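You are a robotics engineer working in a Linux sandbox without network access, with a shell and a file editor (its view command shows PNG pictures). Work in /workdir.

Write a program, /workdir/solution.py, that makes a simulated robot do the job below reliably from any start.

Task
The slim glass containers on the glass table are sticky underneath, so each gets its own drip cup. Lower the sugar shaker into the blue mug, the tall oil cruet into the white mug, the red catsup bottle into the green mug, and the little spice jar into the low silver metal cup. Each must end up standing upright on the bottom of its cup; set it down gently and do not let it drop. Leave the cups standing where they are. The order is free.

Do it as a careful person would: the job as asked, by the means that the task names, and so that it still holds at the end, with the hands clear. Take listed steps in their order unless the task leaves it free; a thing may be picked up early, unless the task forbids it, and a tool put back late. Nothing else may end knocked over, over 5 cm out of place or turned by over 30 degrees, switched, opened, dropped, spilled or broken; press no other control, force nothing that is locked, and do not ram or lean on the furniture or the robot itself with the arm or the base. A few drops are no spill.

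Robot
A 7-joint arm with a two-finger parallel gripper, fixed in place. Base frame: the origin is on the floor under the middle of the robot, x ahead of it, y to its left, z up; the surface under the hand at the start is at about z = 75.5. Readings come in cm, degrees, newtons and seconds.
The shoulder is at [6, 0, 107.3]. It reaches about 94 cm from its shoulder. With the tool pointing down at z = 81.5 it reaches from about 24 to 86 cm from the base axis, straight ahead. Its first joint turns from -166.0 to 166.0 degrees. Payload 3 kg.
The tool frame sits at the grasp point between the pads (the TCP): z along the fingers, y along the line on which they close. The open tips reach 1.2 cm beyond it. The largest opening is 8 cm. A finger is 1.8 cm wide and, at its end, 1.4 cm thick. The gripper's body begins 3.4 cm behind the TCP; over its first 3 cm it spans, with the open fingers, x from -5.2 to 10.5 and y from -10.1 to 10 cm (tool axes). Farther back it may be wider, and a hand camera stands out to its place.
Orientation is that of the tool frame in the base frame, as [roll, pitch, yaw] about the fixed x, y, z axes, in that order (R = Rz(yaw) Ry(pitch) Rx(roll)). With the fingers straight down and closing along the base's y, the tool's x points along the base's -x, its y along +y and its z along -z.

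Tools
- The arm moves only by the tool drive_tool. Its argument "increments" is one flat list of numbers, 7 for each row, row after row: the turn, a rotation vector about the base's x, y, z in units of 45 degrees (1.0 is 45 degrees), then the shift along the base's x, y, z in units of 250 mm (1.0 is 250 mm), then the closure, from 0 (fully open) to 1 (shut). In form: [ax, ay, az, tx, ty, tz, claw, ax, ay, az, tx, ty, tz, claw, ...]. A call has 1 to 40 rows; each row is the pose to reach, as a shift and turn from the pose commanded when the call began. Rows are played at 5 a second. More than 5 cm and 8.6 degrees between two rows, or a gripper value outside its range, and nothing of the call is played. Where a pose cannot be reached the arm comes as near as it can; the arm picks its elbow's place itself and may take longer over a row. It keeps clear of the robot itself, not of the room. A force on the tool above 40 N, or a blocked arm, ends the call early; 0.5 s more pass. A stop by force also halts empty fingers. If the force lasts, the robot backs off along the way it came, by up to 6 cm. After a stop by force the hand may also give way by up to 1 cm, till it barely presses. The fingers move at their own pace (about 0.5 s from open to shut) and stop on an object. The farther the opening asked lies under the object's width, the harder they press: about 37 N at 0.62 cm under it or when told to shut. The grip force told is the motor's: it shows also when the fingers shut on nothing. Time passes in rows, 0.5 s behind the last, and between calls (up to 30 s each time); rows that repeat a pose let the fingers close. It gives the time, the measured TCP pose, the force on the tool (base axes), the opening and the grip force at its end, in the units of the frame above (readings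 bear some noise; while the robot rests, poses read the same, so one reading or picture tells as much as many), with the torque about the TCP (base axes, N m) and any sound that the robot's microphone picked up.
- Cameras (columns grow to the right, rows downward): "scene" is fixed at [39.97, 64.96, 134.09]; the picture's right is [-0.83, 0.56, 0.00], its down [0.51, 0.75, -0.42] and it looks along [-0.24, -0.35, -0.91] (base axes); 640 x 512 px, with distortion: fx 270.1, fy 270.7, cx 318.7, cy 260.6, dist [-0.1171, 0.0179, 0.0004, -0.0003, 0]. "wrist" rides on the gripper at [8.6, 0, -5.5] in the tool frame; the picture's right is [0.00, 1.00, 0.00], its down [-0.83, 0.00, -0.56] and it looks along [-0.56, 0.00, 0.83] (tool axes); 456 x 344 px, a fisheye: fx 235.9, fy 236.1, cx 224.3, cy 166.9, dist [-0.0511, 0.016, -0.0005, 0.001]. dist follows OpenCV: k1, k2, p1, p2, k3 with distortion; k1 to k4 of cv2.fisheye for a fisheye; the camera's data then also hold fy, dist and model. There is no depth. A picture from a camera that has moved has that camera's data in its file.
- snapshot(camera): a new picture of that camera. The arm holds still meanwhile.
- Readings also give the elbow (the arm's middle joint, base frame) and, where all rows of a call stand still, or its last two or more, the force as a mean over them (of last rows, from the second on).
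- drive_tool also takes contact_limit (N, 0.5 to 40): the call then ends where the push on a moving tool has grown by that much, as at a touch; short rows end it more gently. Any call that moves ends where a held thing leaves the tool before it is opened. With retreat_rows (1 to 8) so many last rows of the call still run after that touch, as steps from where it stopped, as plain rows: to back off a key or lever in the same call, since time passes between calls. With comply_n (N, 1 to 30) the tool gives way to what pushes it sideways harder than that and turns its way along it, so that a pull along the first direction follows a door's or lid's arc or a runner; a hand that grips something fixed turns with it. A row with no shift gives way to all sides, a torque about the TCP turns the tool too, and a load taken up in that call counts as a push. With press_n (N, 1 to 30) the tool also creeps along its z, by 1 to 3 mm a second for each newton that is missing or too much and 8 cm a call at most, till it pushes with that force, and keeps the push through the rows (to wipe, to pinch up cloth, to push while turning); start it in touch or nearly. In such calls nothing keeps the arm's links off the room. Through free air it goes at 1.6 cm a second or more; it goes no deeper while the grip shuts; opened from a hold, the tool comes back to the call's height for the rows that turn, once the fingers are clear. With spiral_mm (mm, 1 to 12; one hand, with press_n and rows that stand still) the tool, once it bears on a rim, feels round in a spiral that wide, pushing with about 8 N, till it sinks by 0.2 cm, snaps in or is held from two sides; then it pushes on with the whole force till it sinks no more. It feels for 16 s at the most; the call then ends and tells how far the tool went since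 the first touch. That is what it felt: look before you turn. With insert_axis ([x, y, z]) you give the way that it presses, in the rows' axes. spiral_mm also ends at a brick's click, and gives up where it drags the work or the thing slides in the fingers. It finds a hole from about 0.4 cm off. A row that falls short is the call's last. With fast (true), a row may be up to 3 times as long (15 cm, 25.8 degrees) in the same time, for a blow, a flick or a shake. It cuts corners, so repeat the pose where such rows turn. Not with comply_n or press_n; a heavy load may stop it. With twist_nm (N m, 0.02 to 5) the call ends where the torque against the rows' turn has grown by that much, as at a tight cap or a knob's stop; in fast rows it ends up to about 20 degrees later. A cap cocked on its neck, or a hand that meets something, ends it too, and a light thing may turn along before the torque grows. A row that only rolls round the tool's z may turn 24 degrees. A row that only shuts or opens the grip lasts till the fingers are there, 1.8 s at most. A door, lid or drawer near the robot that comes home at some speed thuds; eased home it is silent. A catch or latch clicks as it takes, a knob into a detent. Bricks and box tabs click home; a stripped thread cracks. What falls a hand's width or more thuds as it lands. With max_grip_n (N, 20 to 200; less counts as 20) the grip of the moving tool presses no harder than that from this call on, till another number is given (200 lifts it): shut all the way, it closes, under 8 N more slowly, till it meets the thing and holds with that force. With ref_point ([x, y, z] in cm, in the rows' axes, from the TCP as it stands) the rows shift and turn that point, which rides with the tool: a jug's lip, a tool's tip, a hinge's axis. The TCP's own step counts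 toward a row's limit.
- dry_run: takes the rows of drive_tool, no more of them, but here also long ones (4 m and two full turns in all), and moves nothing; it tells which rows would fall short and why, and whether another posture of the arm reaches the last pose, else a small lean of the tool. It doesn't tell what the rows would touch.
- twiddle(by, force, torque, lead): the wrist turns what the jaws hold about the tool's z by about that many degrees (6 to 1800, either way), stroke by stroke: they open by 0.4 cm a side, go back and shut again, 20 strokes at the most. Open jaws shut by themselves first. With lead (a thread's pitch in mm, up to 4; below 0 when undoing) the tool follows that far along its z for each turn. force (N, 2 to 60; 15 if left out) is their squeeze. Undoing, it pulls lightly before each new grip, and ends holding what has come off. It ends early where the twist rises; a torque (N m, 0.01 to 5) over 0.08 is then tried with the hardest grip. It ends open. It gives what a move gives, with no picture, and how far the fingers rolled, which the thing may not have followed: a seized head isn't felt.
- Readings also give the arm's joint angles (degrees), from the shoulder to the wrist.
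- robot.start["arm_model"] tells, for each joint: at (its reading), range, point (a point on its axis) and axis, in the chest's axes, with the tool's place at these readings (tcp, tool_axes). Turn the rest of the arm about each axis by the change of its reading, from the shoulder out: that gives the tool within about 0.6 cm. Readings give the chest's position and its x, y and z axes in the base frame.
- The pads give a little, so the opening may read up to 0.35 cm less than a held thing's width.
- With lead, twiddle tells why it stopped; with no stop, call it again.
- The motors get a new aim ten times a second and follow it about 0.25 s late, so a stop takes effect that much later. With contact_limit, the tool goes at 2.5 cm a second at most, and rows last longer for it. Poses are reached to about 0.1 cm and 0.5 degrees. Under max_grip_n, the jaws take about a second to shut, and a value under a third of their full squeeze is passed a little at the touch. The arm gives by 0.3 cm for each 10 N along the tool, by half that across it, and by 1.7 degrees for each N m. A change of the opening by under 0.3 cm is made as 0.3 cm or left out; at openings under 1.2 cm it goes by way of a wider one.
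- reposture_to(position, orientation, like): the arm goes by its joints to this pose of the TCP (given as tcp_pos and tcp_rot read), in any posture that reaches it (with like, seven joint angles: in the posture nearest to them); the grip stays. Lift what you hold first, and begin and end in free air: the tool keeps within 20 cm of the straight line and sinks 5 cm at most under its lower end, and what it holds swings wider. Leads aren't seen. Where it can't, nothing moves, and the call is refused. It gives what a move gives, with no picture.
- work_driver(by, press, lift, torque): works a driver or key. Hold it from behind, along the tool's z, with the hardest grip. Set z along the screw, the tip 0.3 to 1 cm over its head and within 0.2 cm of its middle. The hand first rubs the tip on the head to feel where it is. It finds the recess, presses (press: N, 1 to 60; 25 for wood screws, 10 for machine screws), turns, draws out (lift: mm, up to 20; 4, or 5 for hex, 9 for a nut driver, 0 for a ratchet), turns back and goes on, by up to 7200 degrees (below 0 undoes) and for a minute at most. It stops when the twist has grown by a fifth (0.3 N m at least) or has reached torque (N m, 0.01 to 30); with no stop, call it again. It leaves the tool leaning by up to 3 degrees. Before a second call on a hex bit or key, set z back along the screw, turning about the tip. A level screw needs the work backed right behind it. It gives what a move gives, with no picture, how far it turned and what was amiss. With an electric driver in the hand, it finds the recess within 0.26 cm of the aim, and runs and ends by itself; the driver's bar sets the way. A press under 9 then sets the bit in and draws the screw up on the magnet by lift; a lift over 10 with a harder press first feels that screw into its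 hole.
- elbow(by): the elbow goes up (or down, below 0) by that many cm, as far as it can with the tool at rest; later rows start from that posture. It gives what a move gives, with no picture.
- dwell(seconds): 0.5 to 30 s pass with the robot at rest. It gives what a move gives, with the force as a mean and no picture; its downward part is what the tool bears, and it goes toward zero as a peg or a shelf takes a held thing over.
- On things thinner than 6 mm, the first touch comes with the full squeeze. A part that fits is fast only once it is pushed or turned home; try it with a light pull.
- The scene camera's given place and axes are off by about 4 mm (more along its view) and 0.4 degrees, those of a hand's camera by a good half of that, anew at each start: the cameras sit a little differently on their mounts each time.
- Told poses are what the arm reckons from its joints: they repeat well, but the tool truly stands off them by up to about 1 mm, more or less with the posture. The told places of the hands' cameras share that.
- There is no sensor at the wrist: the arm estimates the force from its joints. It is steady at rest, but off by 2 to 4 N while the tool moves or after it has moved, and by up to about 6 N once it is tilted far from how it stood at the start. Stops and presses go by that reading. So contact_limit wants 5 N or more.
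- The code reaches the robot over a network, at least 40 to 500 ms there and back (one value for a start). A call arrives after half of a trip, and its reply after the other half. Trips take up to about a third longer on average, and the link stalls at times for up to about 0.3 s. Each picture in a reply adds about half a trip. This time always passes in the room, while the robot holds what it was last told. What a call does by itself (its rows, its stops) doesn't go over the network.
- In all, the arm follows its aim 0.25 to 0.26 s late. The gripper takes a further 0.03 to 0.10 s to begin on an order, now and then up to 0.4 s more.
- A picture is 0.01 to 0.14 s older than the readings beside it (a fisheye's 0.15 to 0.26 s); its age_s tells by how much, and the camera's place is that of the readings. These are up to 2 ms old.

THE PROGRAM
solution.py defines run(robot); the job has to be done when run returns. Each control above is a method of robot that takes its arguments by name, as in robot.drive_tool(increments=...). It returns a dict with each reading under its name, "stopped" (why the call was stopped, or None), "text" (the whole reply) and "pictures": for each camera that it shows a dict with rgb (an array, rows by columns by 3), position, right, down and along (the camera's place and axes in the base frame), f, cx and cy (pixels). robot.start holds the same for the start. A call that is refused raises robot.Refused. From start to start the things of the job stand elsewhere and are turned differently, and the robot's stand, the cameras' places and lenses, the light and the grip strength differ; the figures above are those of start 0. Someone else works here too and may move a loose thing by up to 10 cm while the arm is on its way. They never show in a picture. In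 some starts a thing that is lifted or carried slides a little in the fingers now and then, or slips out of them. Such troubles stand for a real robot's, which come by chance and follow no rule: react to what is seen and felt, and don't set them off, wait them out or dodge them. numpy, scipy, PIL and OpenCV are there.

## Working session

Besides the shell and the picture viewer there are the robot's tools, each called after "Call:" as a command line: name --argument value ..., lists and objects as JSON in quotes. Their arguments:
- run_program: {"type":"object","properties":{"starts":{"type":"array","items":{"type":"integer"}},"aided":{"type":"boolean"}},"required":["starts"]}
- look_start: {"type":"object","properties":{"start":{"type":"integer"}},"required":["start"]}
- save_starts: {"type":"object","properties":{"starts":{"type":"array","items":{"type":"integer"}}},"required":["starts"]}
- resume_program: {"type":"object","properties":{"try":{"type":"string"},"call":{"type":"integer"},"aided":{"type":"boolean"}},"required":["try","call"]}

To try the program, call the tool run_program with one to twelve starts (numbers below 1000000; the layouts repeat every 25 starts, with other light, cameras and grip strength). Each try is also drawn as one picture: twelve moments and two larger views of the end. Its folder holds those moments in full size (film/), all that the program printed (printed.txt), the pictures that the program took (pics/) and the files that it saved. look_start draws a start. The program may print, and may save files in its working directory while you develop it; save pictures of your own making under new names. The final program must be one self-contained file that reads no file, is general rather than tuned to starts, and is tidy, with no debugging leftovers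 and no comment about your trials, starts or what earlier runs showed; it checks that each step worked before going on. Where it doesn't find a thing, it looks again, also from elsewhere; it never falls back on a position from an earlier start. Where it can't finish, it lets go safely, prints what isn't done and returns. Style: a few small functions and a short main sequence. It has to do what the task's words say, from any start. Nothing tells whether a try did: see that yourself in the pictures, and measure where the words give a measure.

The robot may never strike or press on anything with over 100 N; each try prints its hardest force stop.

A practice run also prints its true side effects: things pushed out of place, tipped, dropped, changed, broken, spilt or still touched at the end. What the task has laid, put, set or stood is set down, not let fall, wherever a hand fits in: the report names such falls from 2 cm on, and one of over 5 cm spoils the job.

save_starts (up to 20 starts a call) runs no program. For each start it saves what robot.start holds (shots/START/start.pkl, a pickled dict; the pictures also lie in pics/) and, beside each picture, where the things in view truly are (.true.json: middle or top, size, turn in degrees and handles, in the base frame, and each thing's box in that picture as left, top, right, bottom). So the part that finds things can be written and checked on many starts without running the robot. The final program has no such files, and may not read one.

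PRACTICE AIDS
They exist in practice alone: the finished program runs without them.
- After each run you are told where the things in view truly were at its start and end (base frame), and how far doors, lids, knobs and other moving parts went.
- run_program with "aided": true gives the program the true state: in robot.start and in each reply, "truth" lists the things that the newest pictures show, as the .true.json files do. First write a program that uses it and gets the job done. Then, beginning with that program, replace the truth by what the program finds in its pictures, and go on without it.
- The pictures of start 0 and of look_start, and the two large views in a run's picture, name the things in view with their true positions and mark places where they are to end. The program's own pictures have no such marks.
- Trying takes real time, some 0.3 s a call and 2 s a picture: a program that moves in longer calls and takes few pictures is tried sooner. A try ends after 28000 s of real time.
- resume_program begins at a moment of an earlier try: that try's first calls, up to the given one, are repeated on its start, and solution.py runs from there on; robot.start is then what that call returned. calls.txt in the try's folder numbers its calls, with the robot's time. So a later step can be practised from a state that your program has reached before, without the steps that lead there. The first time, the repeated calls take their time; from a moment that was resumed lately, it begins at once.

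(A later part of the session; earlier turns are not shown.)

View /workdir/dev/sc0.png

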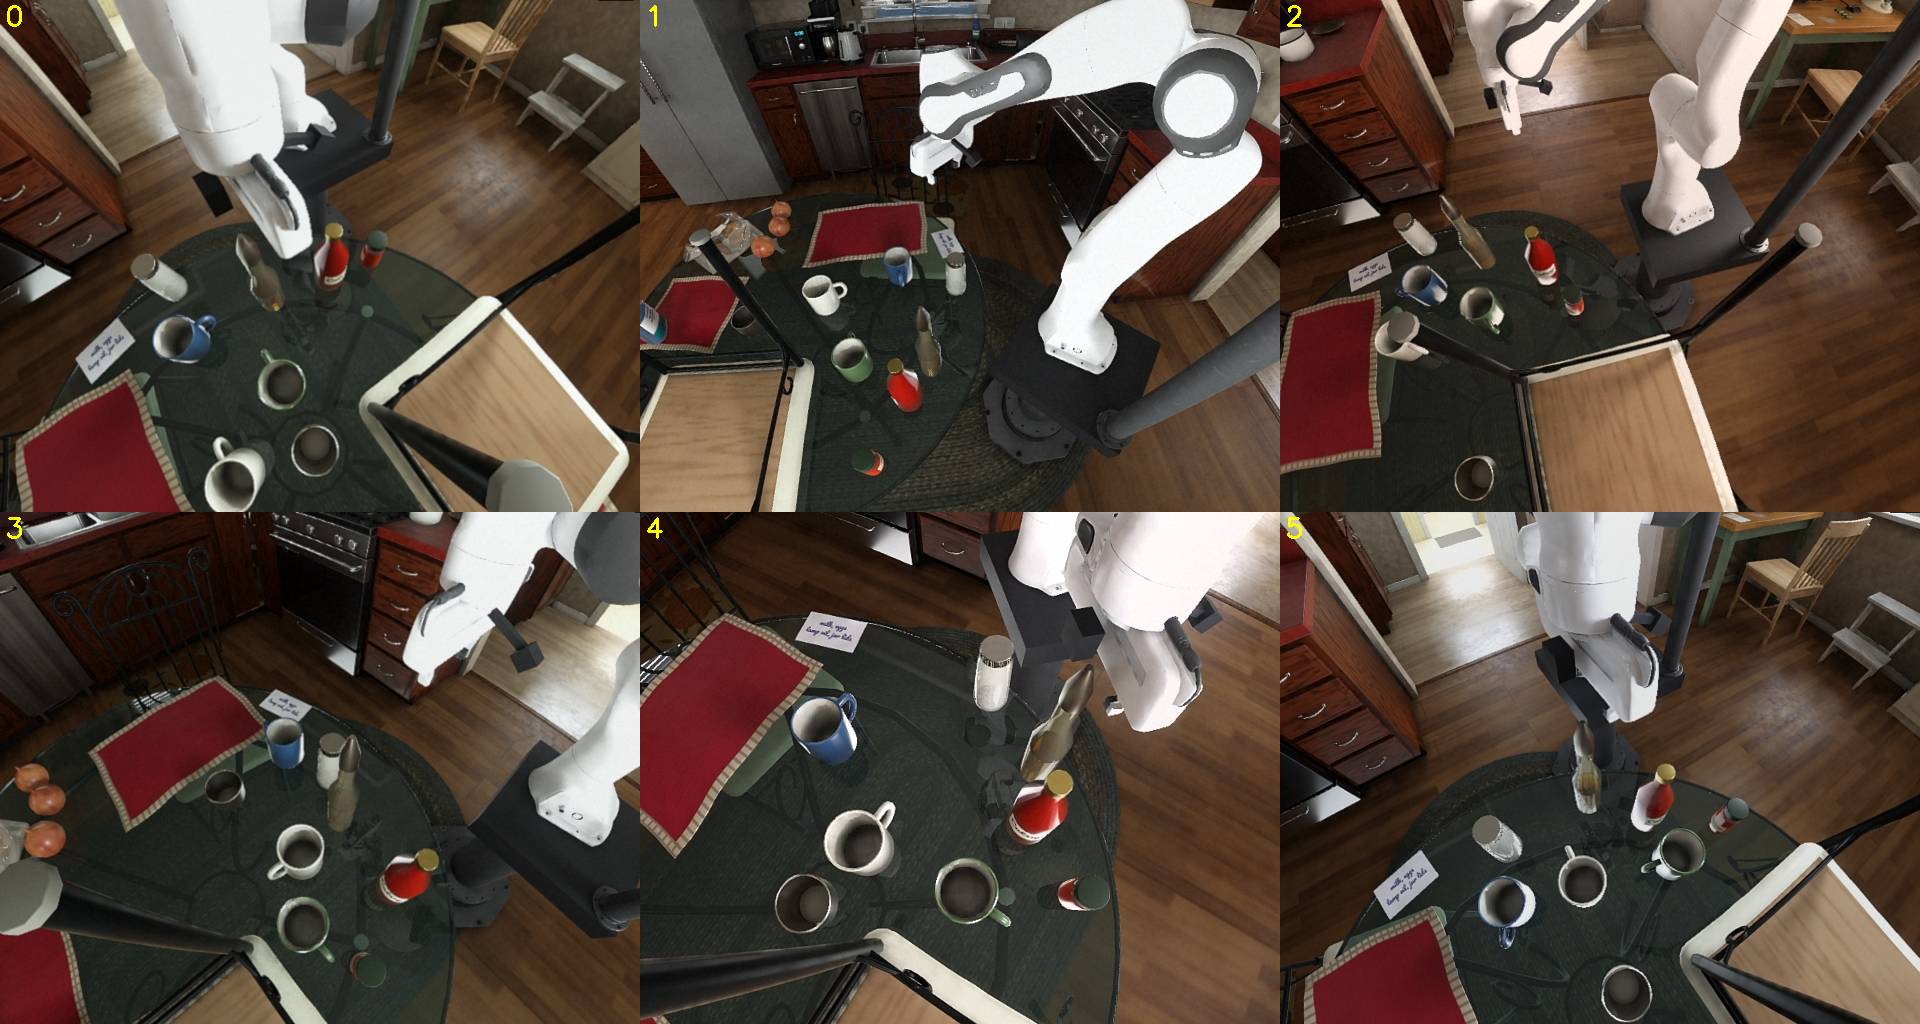

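View /workdir/dev/sc1.png

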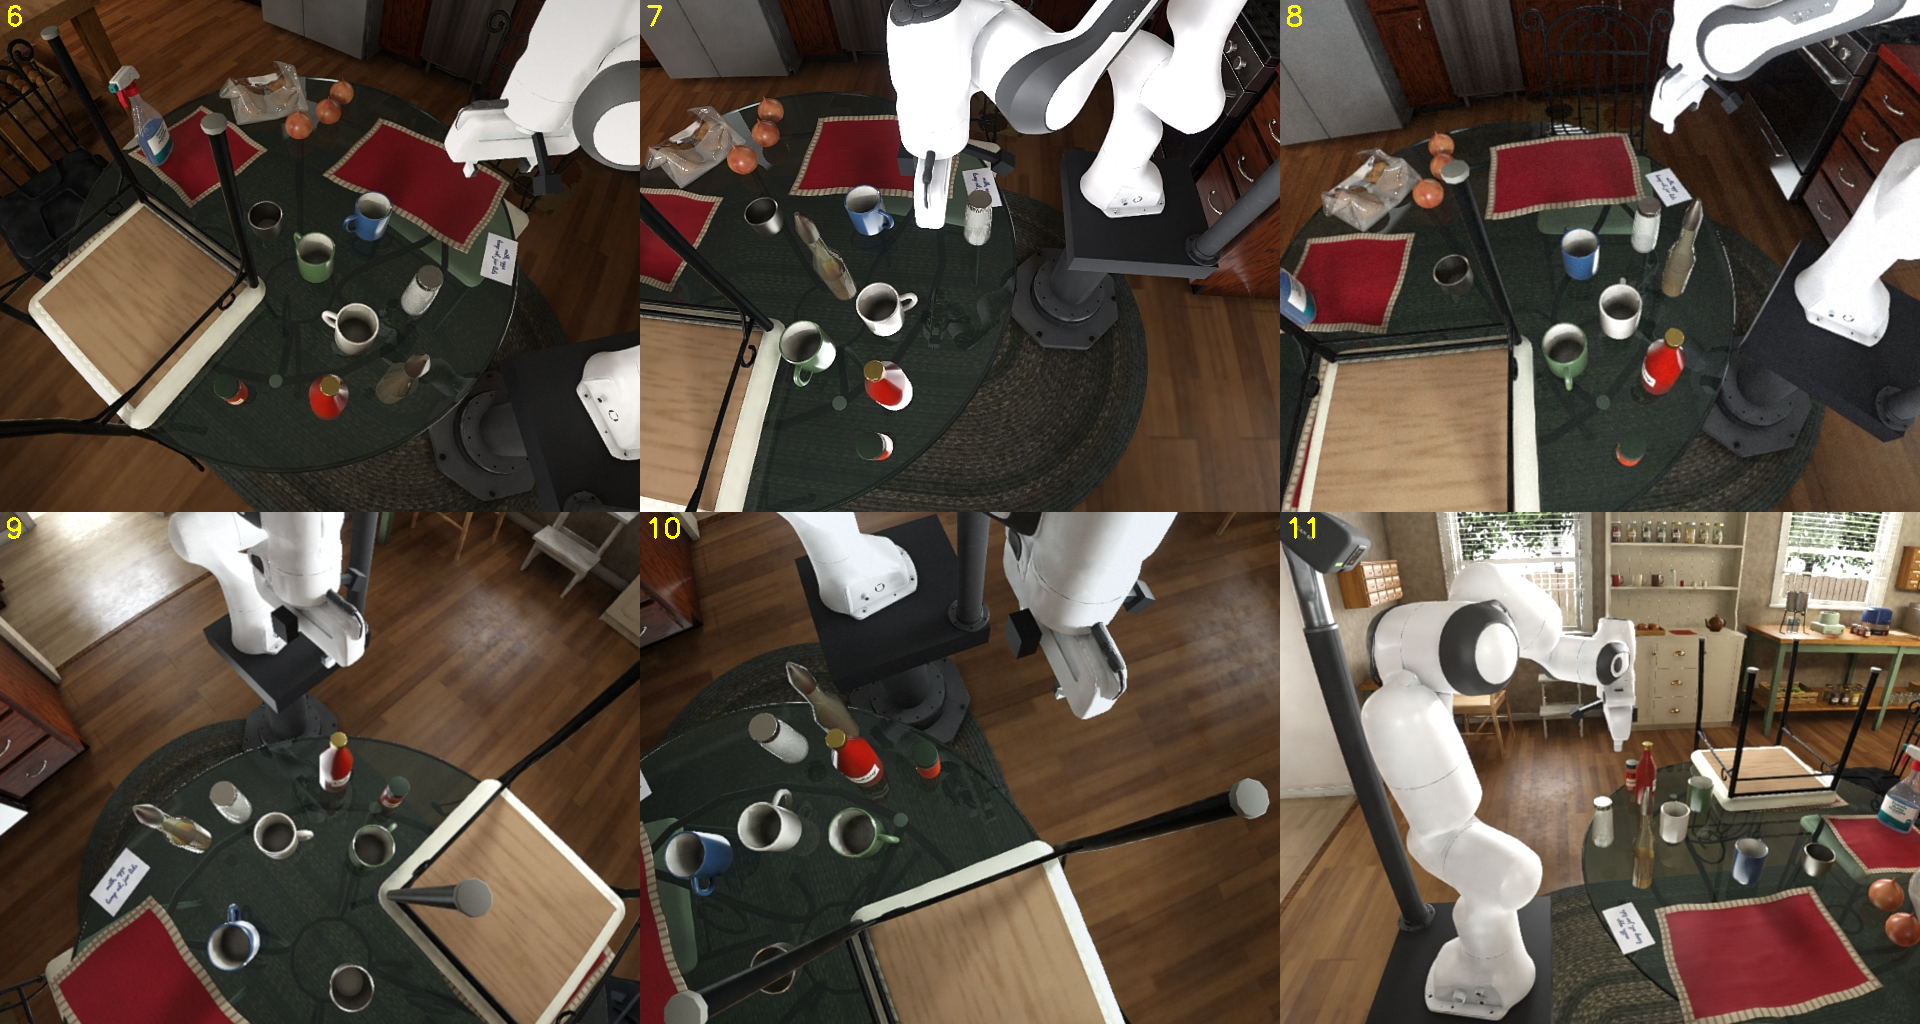

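View /workdir/dev/sc2.png

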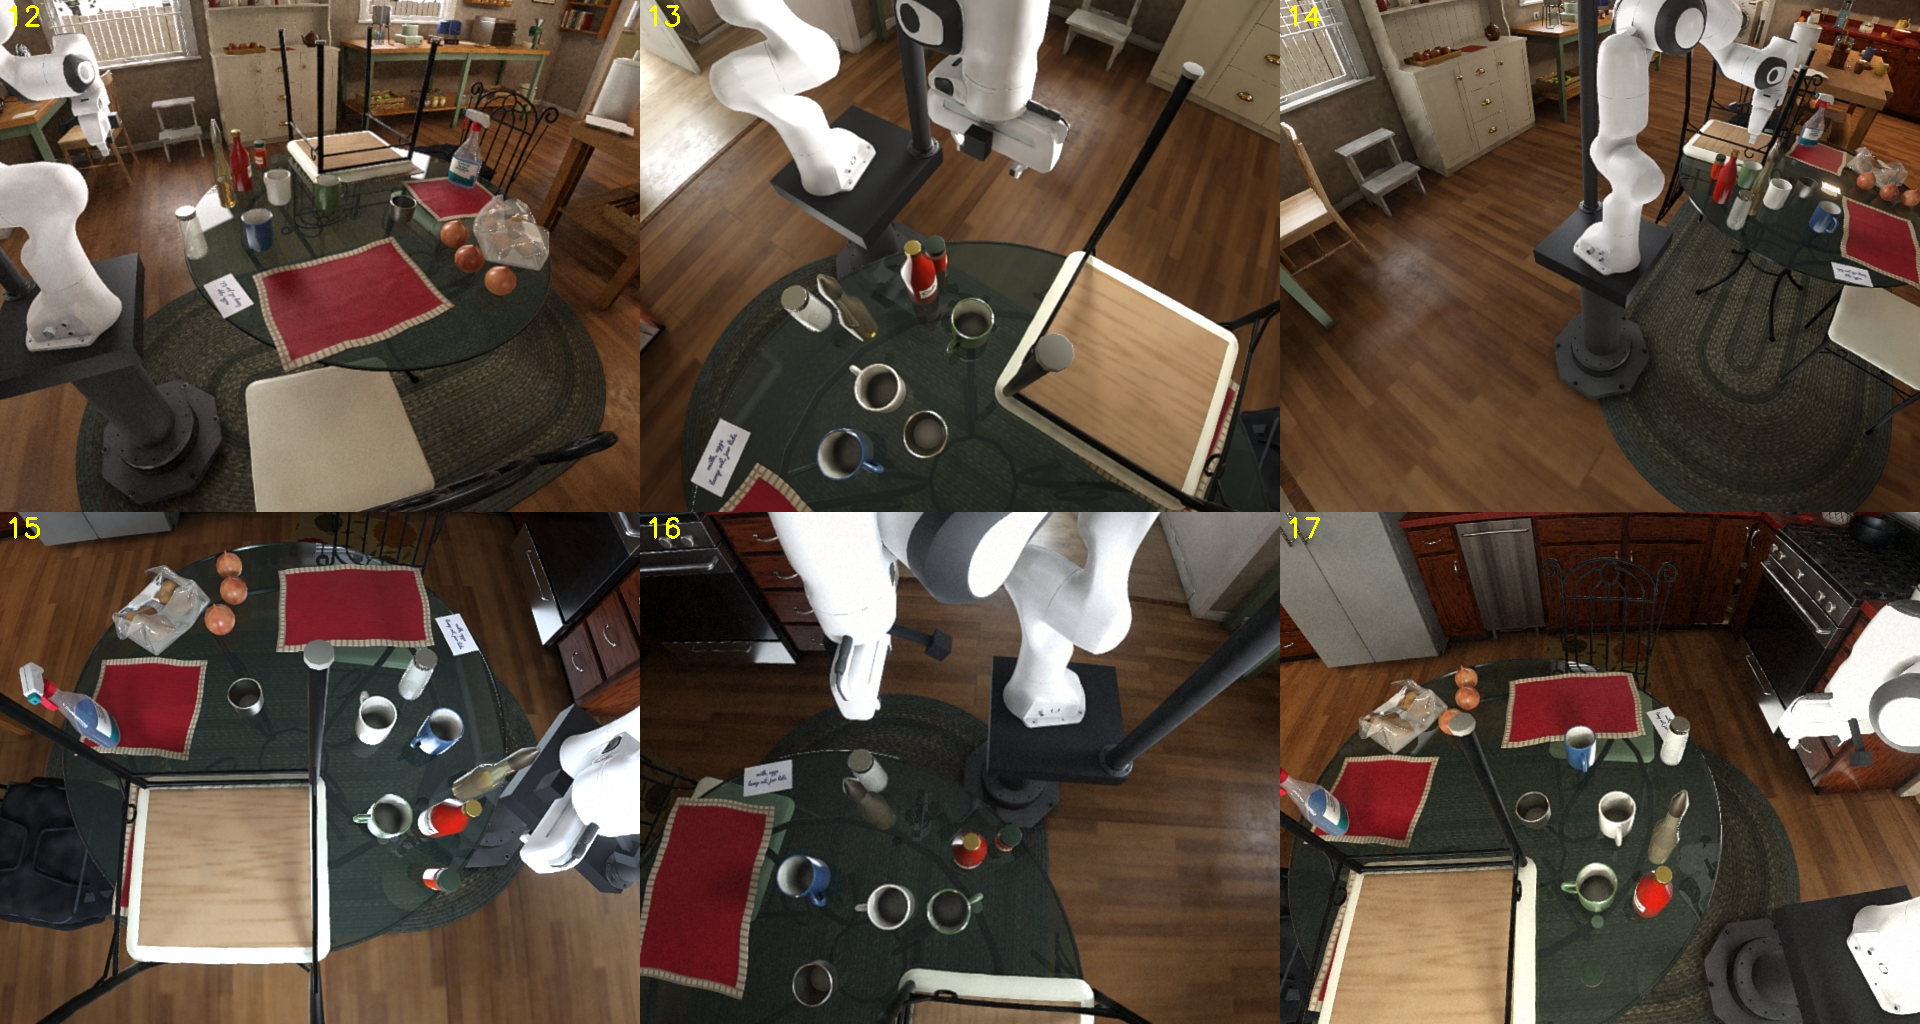

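View /workdir/dev/sc3.png

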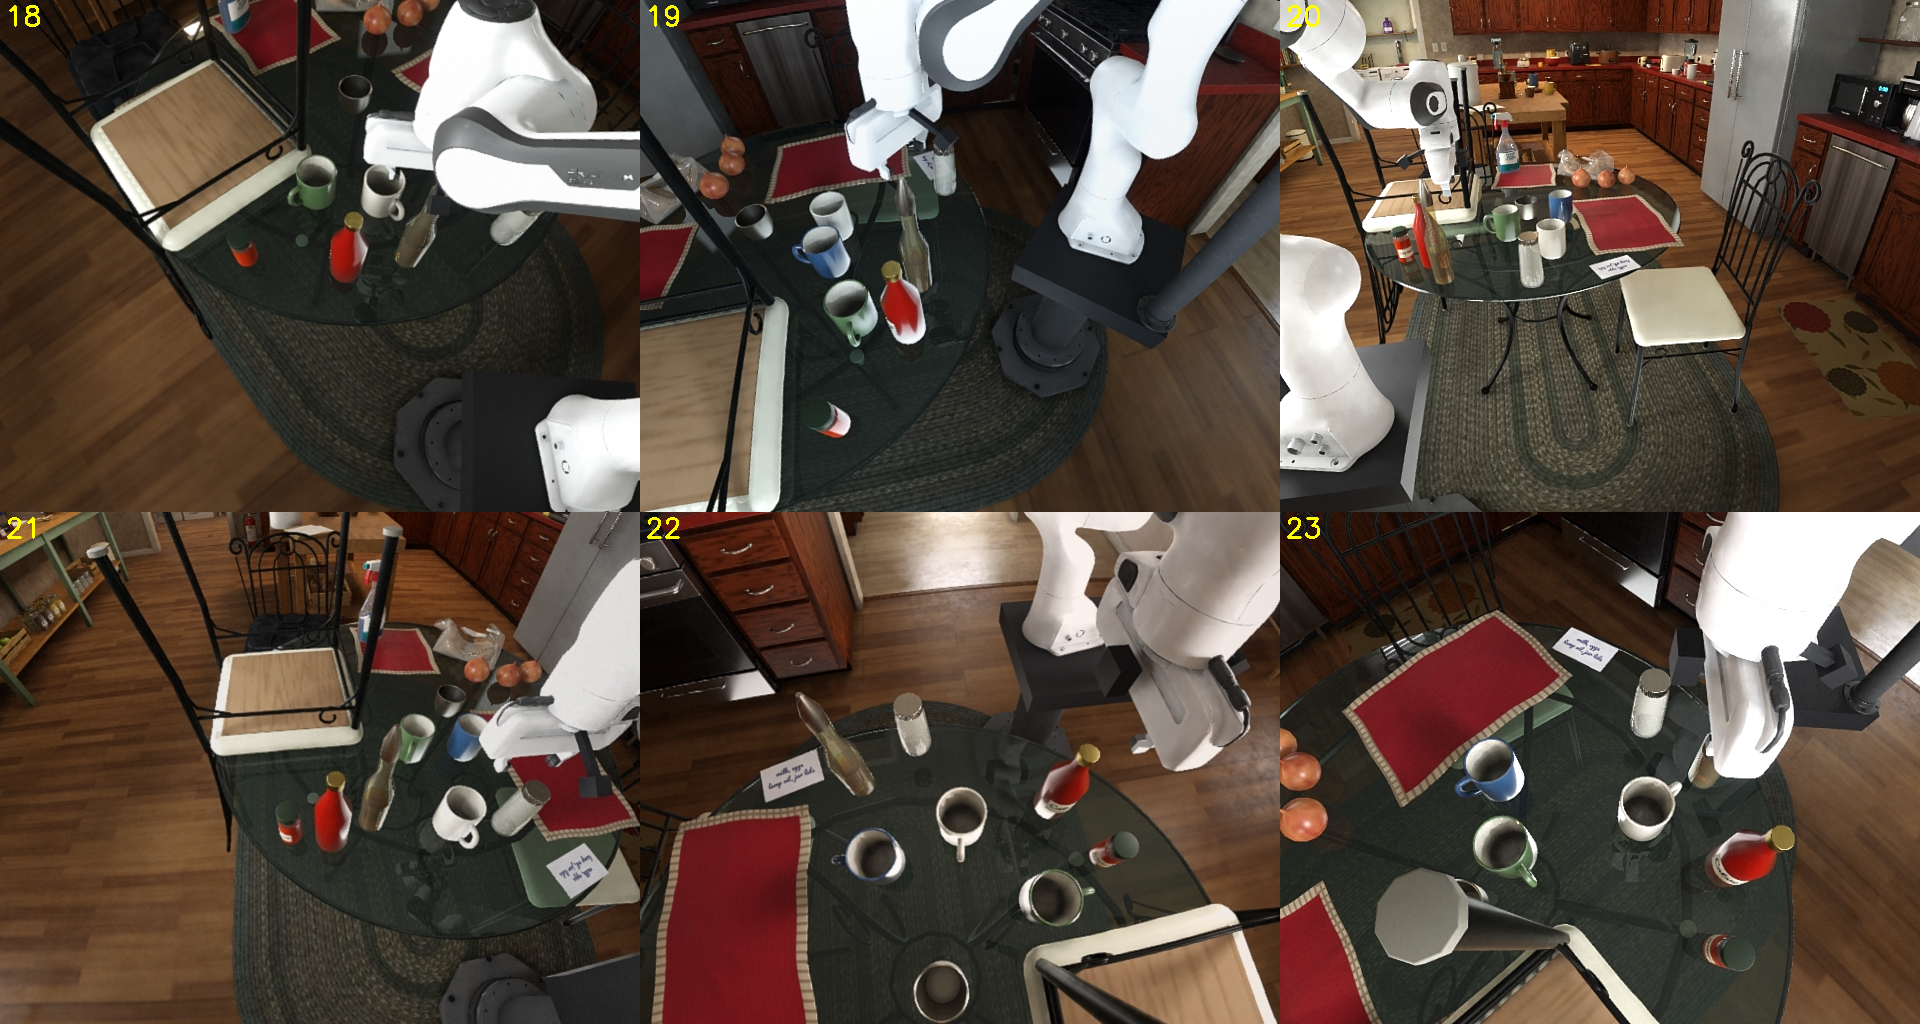

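View /workdir/dev/wr0.png

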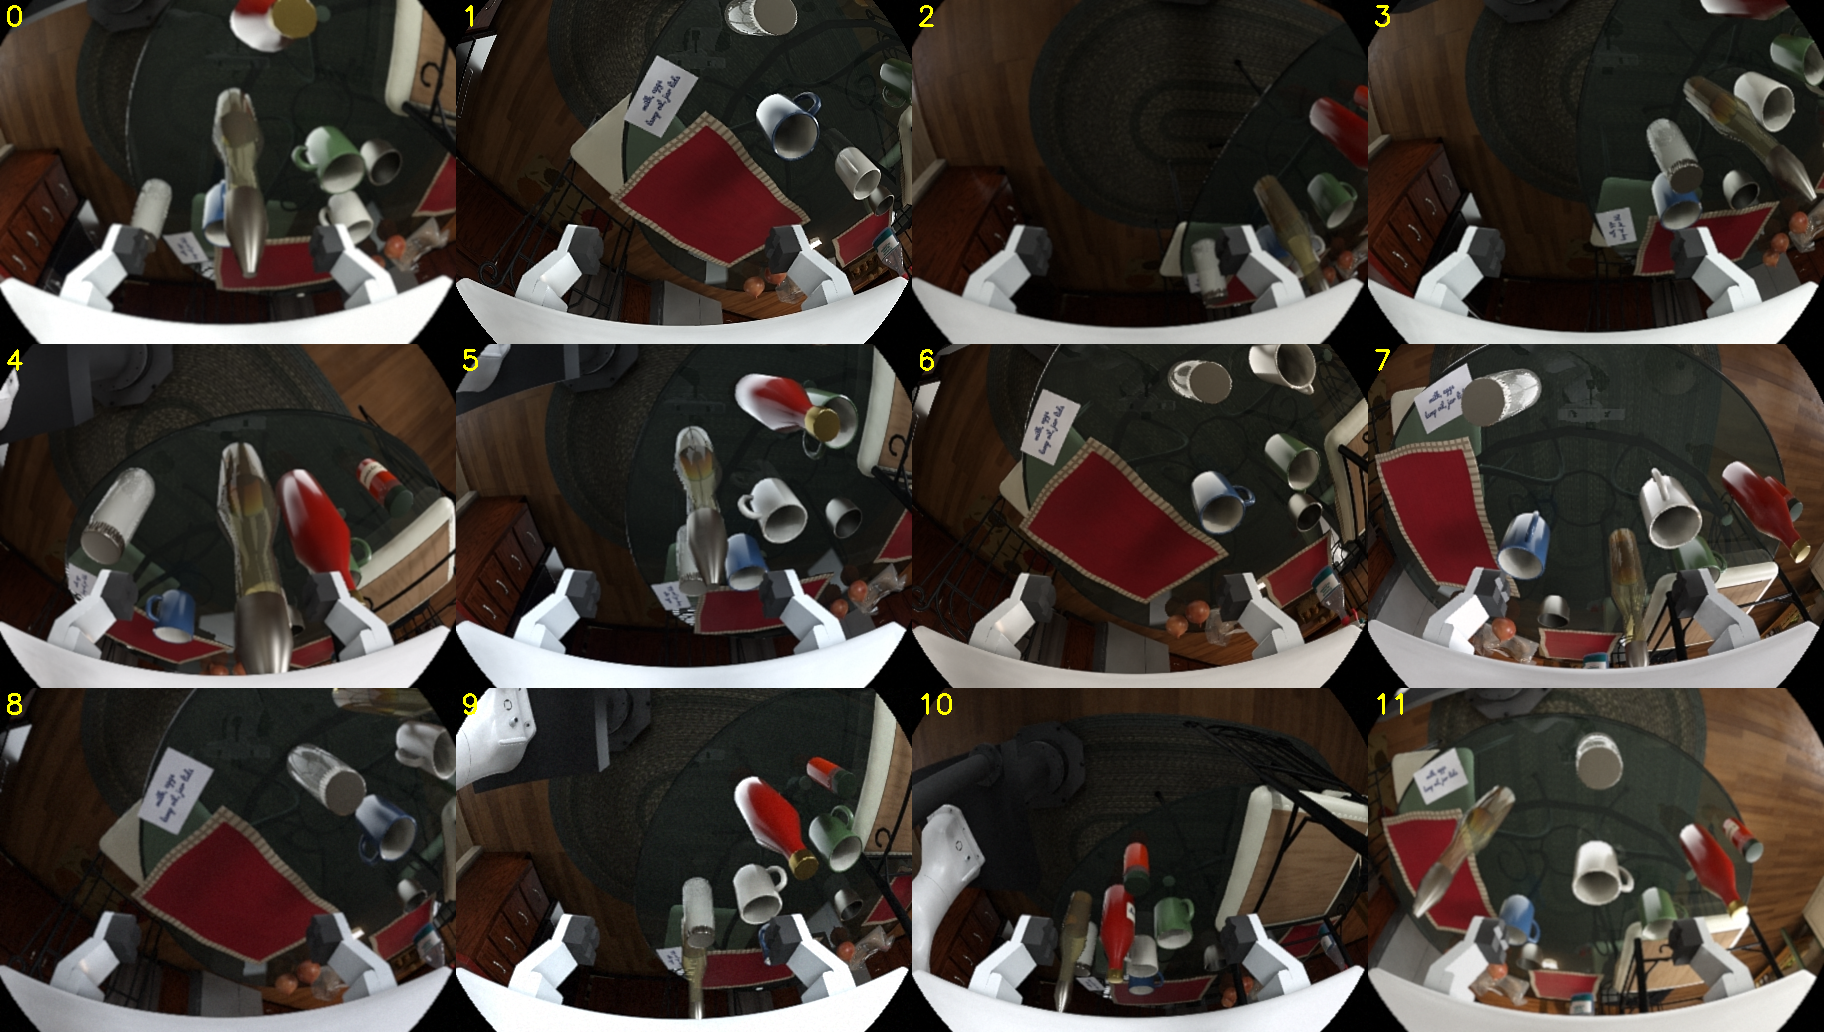

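```bash
cd /workdir; cat > dev/t1.py <<'E'
import pickle, json, numpy as np, collections
names=collections.Counter()
for s in range(25):
    seen={}
    for c in ('scene','wrist'):
        for t in json.load(open(f'shots/{s}/pics/000_{c}.true.json'))['things']:
            k=(t['name'],tuple(t.get('centre',t.get('top'))))
            seen[k]=t
    out=[]
    for k,t in sorted(seen.items()):
        names[t['name'],tuple(t.get('size',[]))]+=1
        if t['name'] in('shaker cap','cruet stopper','tin cup'): continue
        if t['name']=='mug' and 'centre' in t: continue
        out.append(f"{t['name'][:5]}({k[1][0]:.0f},{k[1][1]:.0f} r{np.hypot(k[1][0]-6,k[1][1]):.0f})")
    print(s,' '.join(out))
for k,v in names.items(): print(k,v)
E
python3 dev/t1.py
```

```text
0 catsu(25,48 r52) groun(46,74 r84) mug(45,62 r73) mug(60,70 r89) oil c(38,45 r56) spice(14,50 r50) sugar(56,30 r58)
1 catsu(27,41 r46) groun(76,56 r89) mug(42,44 r57) oil c(28,32 r39) quilt(80,8 r74) shopp(53,-5 r47) spice(23,56 r59) sugar(38,8 r34)
2 catsu(45,13 r41) groun(67,56 r83) mug(61,21 r59) mug(76,11 r71) mug(82,24 r80) oil c(61,5 r55) spice(40,24 r41) sugar(78,-5 r72)
3 catsu(20,48 r50) groun(57,61 r79) mug(26,65 r68) mug(36,57 r65) oil c(37,46 r55) spice(14,62 r62) sugar(46,40 r57)
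4 catsu(27,55 r59) groun(61,60 r81) mug(39,63 r71) mug(52,54 r70) mug(55,34 r60) oil c(23,47 r50) spice(23,67 r69) sugar(26,32 r38)
5 catsu(20,53 r55) groun(42,77 r85) mug(21,63 r65) mug(39,58 r67) mug(52,54 r71) oil c(29,43 r49) spice(7,63 r63) sugar(48,44 r61)
6 catsu(13,62 r63) groun(55,71 r86) mug(25,55 r58) oil c(13,50 r50) quilt(66,29 r66) shopp(39,16 r37) spice(17,80 r81) sugar(31,40 r47)
7 catsu(53,55 r72) groun(90,19 r86) mug(57,40 r65) mug(70,49 r81) oil c(67,34 r70) shopp(39,4 r33) spice(54,65 r81) sugar(39,18 r38)
8 catsu(27,41 r46) groun(75,50 r85) mug(40,36 r49) mug(43,49 r61) mug(55,30 r57) oil c(36,21 r37) quilt(80,8 r74) shopp(53,-5 r47) spice(23,55 r58) sugar(48,15 r44)
9 catsu(20,48 r50) groun(46,81 r90) mug(26,65 r68) mug(38,51 r60) mug(58,61 r80) oil c(52,39 r60) spice(14,60 r61) sugar(41,39 r53)
10 catsu(15,43 r44) groun(40,71 r79) mug(19,55 r56) mug(34,48 r56) oil c(16,34 r36) spice(4,47 r47) sugar(27,34 r40)
11 catsu(48,60 r73) groun(88,21 r84) mug(53,40 r62) mug(65,54 r80) mug(68,21 r65) oil c(40,23 r41) spice(45,69 r79) sugar(32,40 r48)
12 catsu(53,45 r65) groun(96,8 r90) mug(63,32 r65) mug(77,23 r74) oil c(46,36 r53) spice(63,61 r84) sugar(34,13 r30)
13 catsu(20,43 r45) groun(44,60 r71) mug(22,57 r59) mug(42,49 r61) mug(54,51 r70) oil c(34,38 r47) spice(13,42 r42) sugar(38,27 r42)
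14 catsu(25,48 r52) groun(54,73 r87) mug(31,65 r70) mug(44,57 r69) mug(63,53 r78) oil c(37,47 r57) spice(18,63 r64) sugar(34,36 r45)
15 catsu(27,41 r46) groun(78,49 r87) mug(35,48 r56) mug(52,34 r57) oil c(26,30 r36) spice(19,50 r52) sugar(52,18 r49)
16 catsu(20,43 r45) groun(48,71 r83) mug(23,55 r57) mug(34,55 r62) oil c(40,36 r50) spice(12,40 r40) sugar(43,28 r46)
17 catsu(20,53 r55) groun(42,77 r86) mug(23,64 r66) mug(39,58 r67) mug(60,65 r84) oil c(31,49 r55) spice(7,66 r66) sugar(58,40 r66)
18 catsu(34,48 r56) groun(78,50 r87) oil c(38,36 r48) spice(34,68 r74) sugar(46,15 r42)
19 catsu(27,48 r52) groun(76,48 r84) oil c(32,38 r46) shopp(53,2 r47) spice(27,69 r72) sugar(44,9 r39)
20 catsu(15,53 r54) groun(44,79 r88) mug(37,64 r72) mug(50,50 r67) mug(56,73 r88) oil c(19,43 r45) spice(6,58 r58) sugar(43,37 r52)
21 catsu(48,60 r73) groun(84,22 r81) mug(48,34 r54) oil c(51,51 r68) quilt(62,-1 r56) shopp(34,9 r29) spice(50,68 r81) sugar(46,22 r46)
22 catsu(20,48 r50) groun(45,75 r85) mug(26,65 r68) mug(38,50 r59) mug(52,54 r72) oil c(56,38 r63) spice(13,59 r60) sugar(44,31 r49)
23 catsu(20,55 r57) groun(61,64 r84) mug(34,48 r55) mug(55,55 r73) oil c(22,39 r42) spice(22,68 r70) sugar(33,28 r39)
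24 catsu(13,62 r63) mug(32,38 r46) mug(41,57 r67) mug(51,45 r64) oil c(19,50 r52) spice(9,86 r86) sugar(14,35 r36)
('catsup bottle', (6.6, 6.6, 21.2)) 25
('cruet stopper', (3.0, 3.0, 6.5)) 25
('grounds cup', (4.4, 4.4)) 24
('mug', (11.3, 7.8, 9.5)) 49
('mug', (5.1, 5.1)) 55
('oil cruet', (5.6, 5.3, 22.0)) 25
('shaker cap', (5.0, 4.9, 1.6)) 24
('spice jar', (4.5, 4.3, 10.0)) 25
('sugar shaker', (5.8, 5.8, 13.5)) 25
('tin cup', (8.0, 7.6, 6.0)) 3
('quilted mat', ()) 4
('shopping list', ()) 6
```

```bash
cd /workdir; cat > solution.py <<'E'
import numpy as np, pickle
from scipy.spatial.transform import Rotation as Rot

def show(tag, r):
    print('=====', tag, [k for k in r], list(r.get('pictures', {})))
    print(r['text'])

def run(robot):
    print([m for m in dir(robot) if not m.startswith('_')])
    r = robot.drive_tool(increments=[0,0,0,0,0,0.16,0, 0,0,0,0,0,0.32,0, 0,0,0,0,0,0.32,0])
    show('drive', r)
    r = robot.dry_run(increments=[0,0,0,0.5,0.5,0,0, 0,0,0,2,2,0,0])
    show('dry', r); print(r)
    r = robot.dry_run(increments=[0,0,0,0.2,0.2,0,0])
    show('dry', r); print(r)
    r = robot.snapshot(camera='wrist'); show('snap', r); print(r.get('truth'))
    r = robot.snapshot(camera='scene'); show('snap', r); print(r.get('truth'))
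    # hand shown to the scene camera
    for yaw, pitch in ((180,0),(135,0),(90,0),(45,0),(90,60),(135,60),(180,60)):
        R = Rot.from_euler('z', yaw-180, degrees=True)*Rot.from_euler('y', -pitch, degrees=True)*Rot.from_euler('xyz',[180,0,180],degrees=True)
        try:
            r = robot.reposture_to(position=[45,5,125], orientation=list(R.as_euler('xyz',degrees=True)))
            show('rep', r)
            robot.snapshot(camera='scene')
        except robot.Refused as e:
            print('refused', e)
    r = robot.elbow(by=-5); show('elbow', r)
    r = robot.dwell(seconds=1); show('dwell', r)
E
```

```text
(no output)
```

Call:
run_program --starts '[1]' --aided true

```text
start 1: the program ran to its end; ended at 24 s after 21 calls; force stops 0; side effects: none; picture: runs/004_start1/film.png
truly, at the start (base frame, cm): sugar shaker middle [38.5, 8.3, 82.2], turned 43.0 degrees; spice jar middle [23.1, 56.4, 80.5], turned -21.0 degrees; grounds cup top [75.8, 56.0, 75.9], turned -156.0 degrees; oil cruet middle [28.0, 31.7, 86.5], turned 135.0 degrees; catsup bottle middle [26.9, 41.0, 86.1], turned 135.0 degrees; mug top [42.3, 43.8, 76.1], turned -38.0 degrees; shaker cap middle [38.5, 8.3, 88.5], turned 43.0 degrees; shopping list middle [53.0, -4.9, 75.6], its own corners [[60.4, -4.8, 75.5], [49.4, 1.5, 75.5], [45.6, -5.1, 75.5], [56.6, -11.4, 75.5]], 100% lying open; mug middle [53.8, 16.5, 80.3], turned 142.0 degrees; cruet stopper middle [28.0, 31.7, 100.8], turned 135.0 degrees; quilted mat middle [79.8, 7.7, 75.7], its own corners [[83.9, 33.8, 75.8], [55.3, 2.8, 75.7], [75.5, -17.3, 75.0], [104.2, 13.6, 75.7]], 100% lying open
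truly, at the end (base frame, cm): sugar shaker middle [38.5, 8.3, 82.2], turned 43.0 degrees; spice jar middle [23.1, 56.4, 80.5], turned -21.0 degrees; grounds cup top [75.8, 56.0, 75.9], turned -156.0 degrees; oil cruet middle [28.0, 31.7, 86.5], turned 135.0 degrees; mug top [64.6, 37.2, 76.1], turned -119.0 degrees; catsup bottle middle [26.9, 41.0, 86.1], turned 135.0 degrees; shaker cap middle [38.5, 8.3, 88.5], turned 43.0 degrees; cruet stopper middle [28.0, 31.7, 100.8], turned 135.0 degrees
ce: [-1.8, 1.8, -1.0]
torque: [-0.18, -0.19, -0.05]
opening: 8.01
finger_force: 0.0
joint angles: [-50.3, -51.7, 59.0, 125.5, -17.8, 84.0, 88.7]
elbow: [-2.69, 21.59, 130.2]
chest position: [-0.01, 0.0, 107.3]
chest axes: [[1.0, 0.0001, 0.0001], [-0.0001, 1.0, 0.0001], [-0.0001, -0.0001, 1.0]]
===== rep ['stopped', 'text', 't', 'tcp_pos', 'tcp_rot', 'ft_force', 'torque', 'opening', 'finger_force', 'joint angles', 'elbow', 'chest position', 'chest axes', 'truth', 'pictures'] []
t: 17.2
tcp_pos: [45.0, 5.0, 125.02]
tcp_rot: [-179.8, 60.0, 135.1]
ft_force: [-1.7, -1.1, -0.4]
torque: [0.18, -0.19, 0.03]
opening: 8.01
finger_force: 0.2
joint angles: [13.9, -45.3, 10.3, 147.1, -54.8, 62.1, 88.3]
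elbow: [-10.61, -2.61, 135.3]
chest position: [0.0, 0.0, 107.3]
chest axes: [[1.0, 0.0, 0.0], [0.0, 1.0, 0.0001], [0.0, -0.0001, 1.0]]
===== rep ['stopped', 'text', 't', 'tcp_pos', 'tcp_rot', 'ft_force', 'torque', 'opening', 'finger_force', 'joint angles', 'elbow', 'chest position', 'chest axes', 'truth', 'pictures'] []
t: 19.6
tcp_pos: [45.03, 4.98, 125.06]
tcp_rot: [-179.5, 60.0, -179.7]
ft_force: [-0.9, -2.6, 1.2]
torque: [0.36, -0.06, 0.11]
opening: 8.01
finger_force: 0.2
joint angles: [35.6, -61.8, -24.5, 158.3, -67.1, 33.4, 54.3]
elbow: [-11.8, -17.0, 128.78]
chest position: [0.0, 0.01, 107.3]
chest axes: [[1.0, 0.0, 0.0], [0.0, 1.0, 0.0], [0.0, 0.0, 1.0]]
===== elbow ['stopped', 'text', 't', 'tcp_pos', 'tcp_rot', 'ft_force', 'torque', 'opening', 'finger_force', 'joint angles', 'elbow', 'chest position', 'chest axes', 'truth', 'pictures'] []
t: 21.6
tcp_pos: [44.99, 5.01, 125.05]
tcp_rot: [-179.5, 60.0, -179.6]
ft_force: [-0.9, -3.3, 1.5]
torque: [0.33, -0.01, 0.12]
opening: 8.01
finger_force: 0.0
joint angles: [53.7, -70.6, -32.8, 156.9, -79.6, 49.9, 60.1]
elbow: [-6.71, -24.78, 124.28]
chest position: [0.0, 0.01, 107.3]
chest axes: [[1.0, 0.0001, 0.0], [-0.0001, 1.0, 0.0], [0.0, 0.0, 1.0]]
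===== dwell ['stopped', 'text', 't', 'tcp_pos', 'tcp_rot', 'ft_force', 'mean force', 'torque', 'opening', 'finger_force', 'joint angles', 'elbow', 'chest position', 'chest axes', 'truth', 'pictures'] []
t: 23.4
tcp_pos: [44.99, 5.01, 125.04]
tcp_rot: [-179.5, 60.0, -179.6]
ft_force: [-0.9, -3.2, 1.6]
mean force: [-0.85, -3.25, 1.55]
torque: [0.33, 0.0, 0.11]
opening: 8.01
finger_force: 0.1
joint angles: [53.7, -70.6, -32.8, 156.9, -79.5, 49.9, 60.1]
elbow: [-6.71, -24.78, 124.28]
chest position: [0.0, 0.01, 107.3]
chest axes: [[1.0, 0.0, 0.0], [0.0, 1.0, 0.0], [0.0, 0.0, 1.0]]
```

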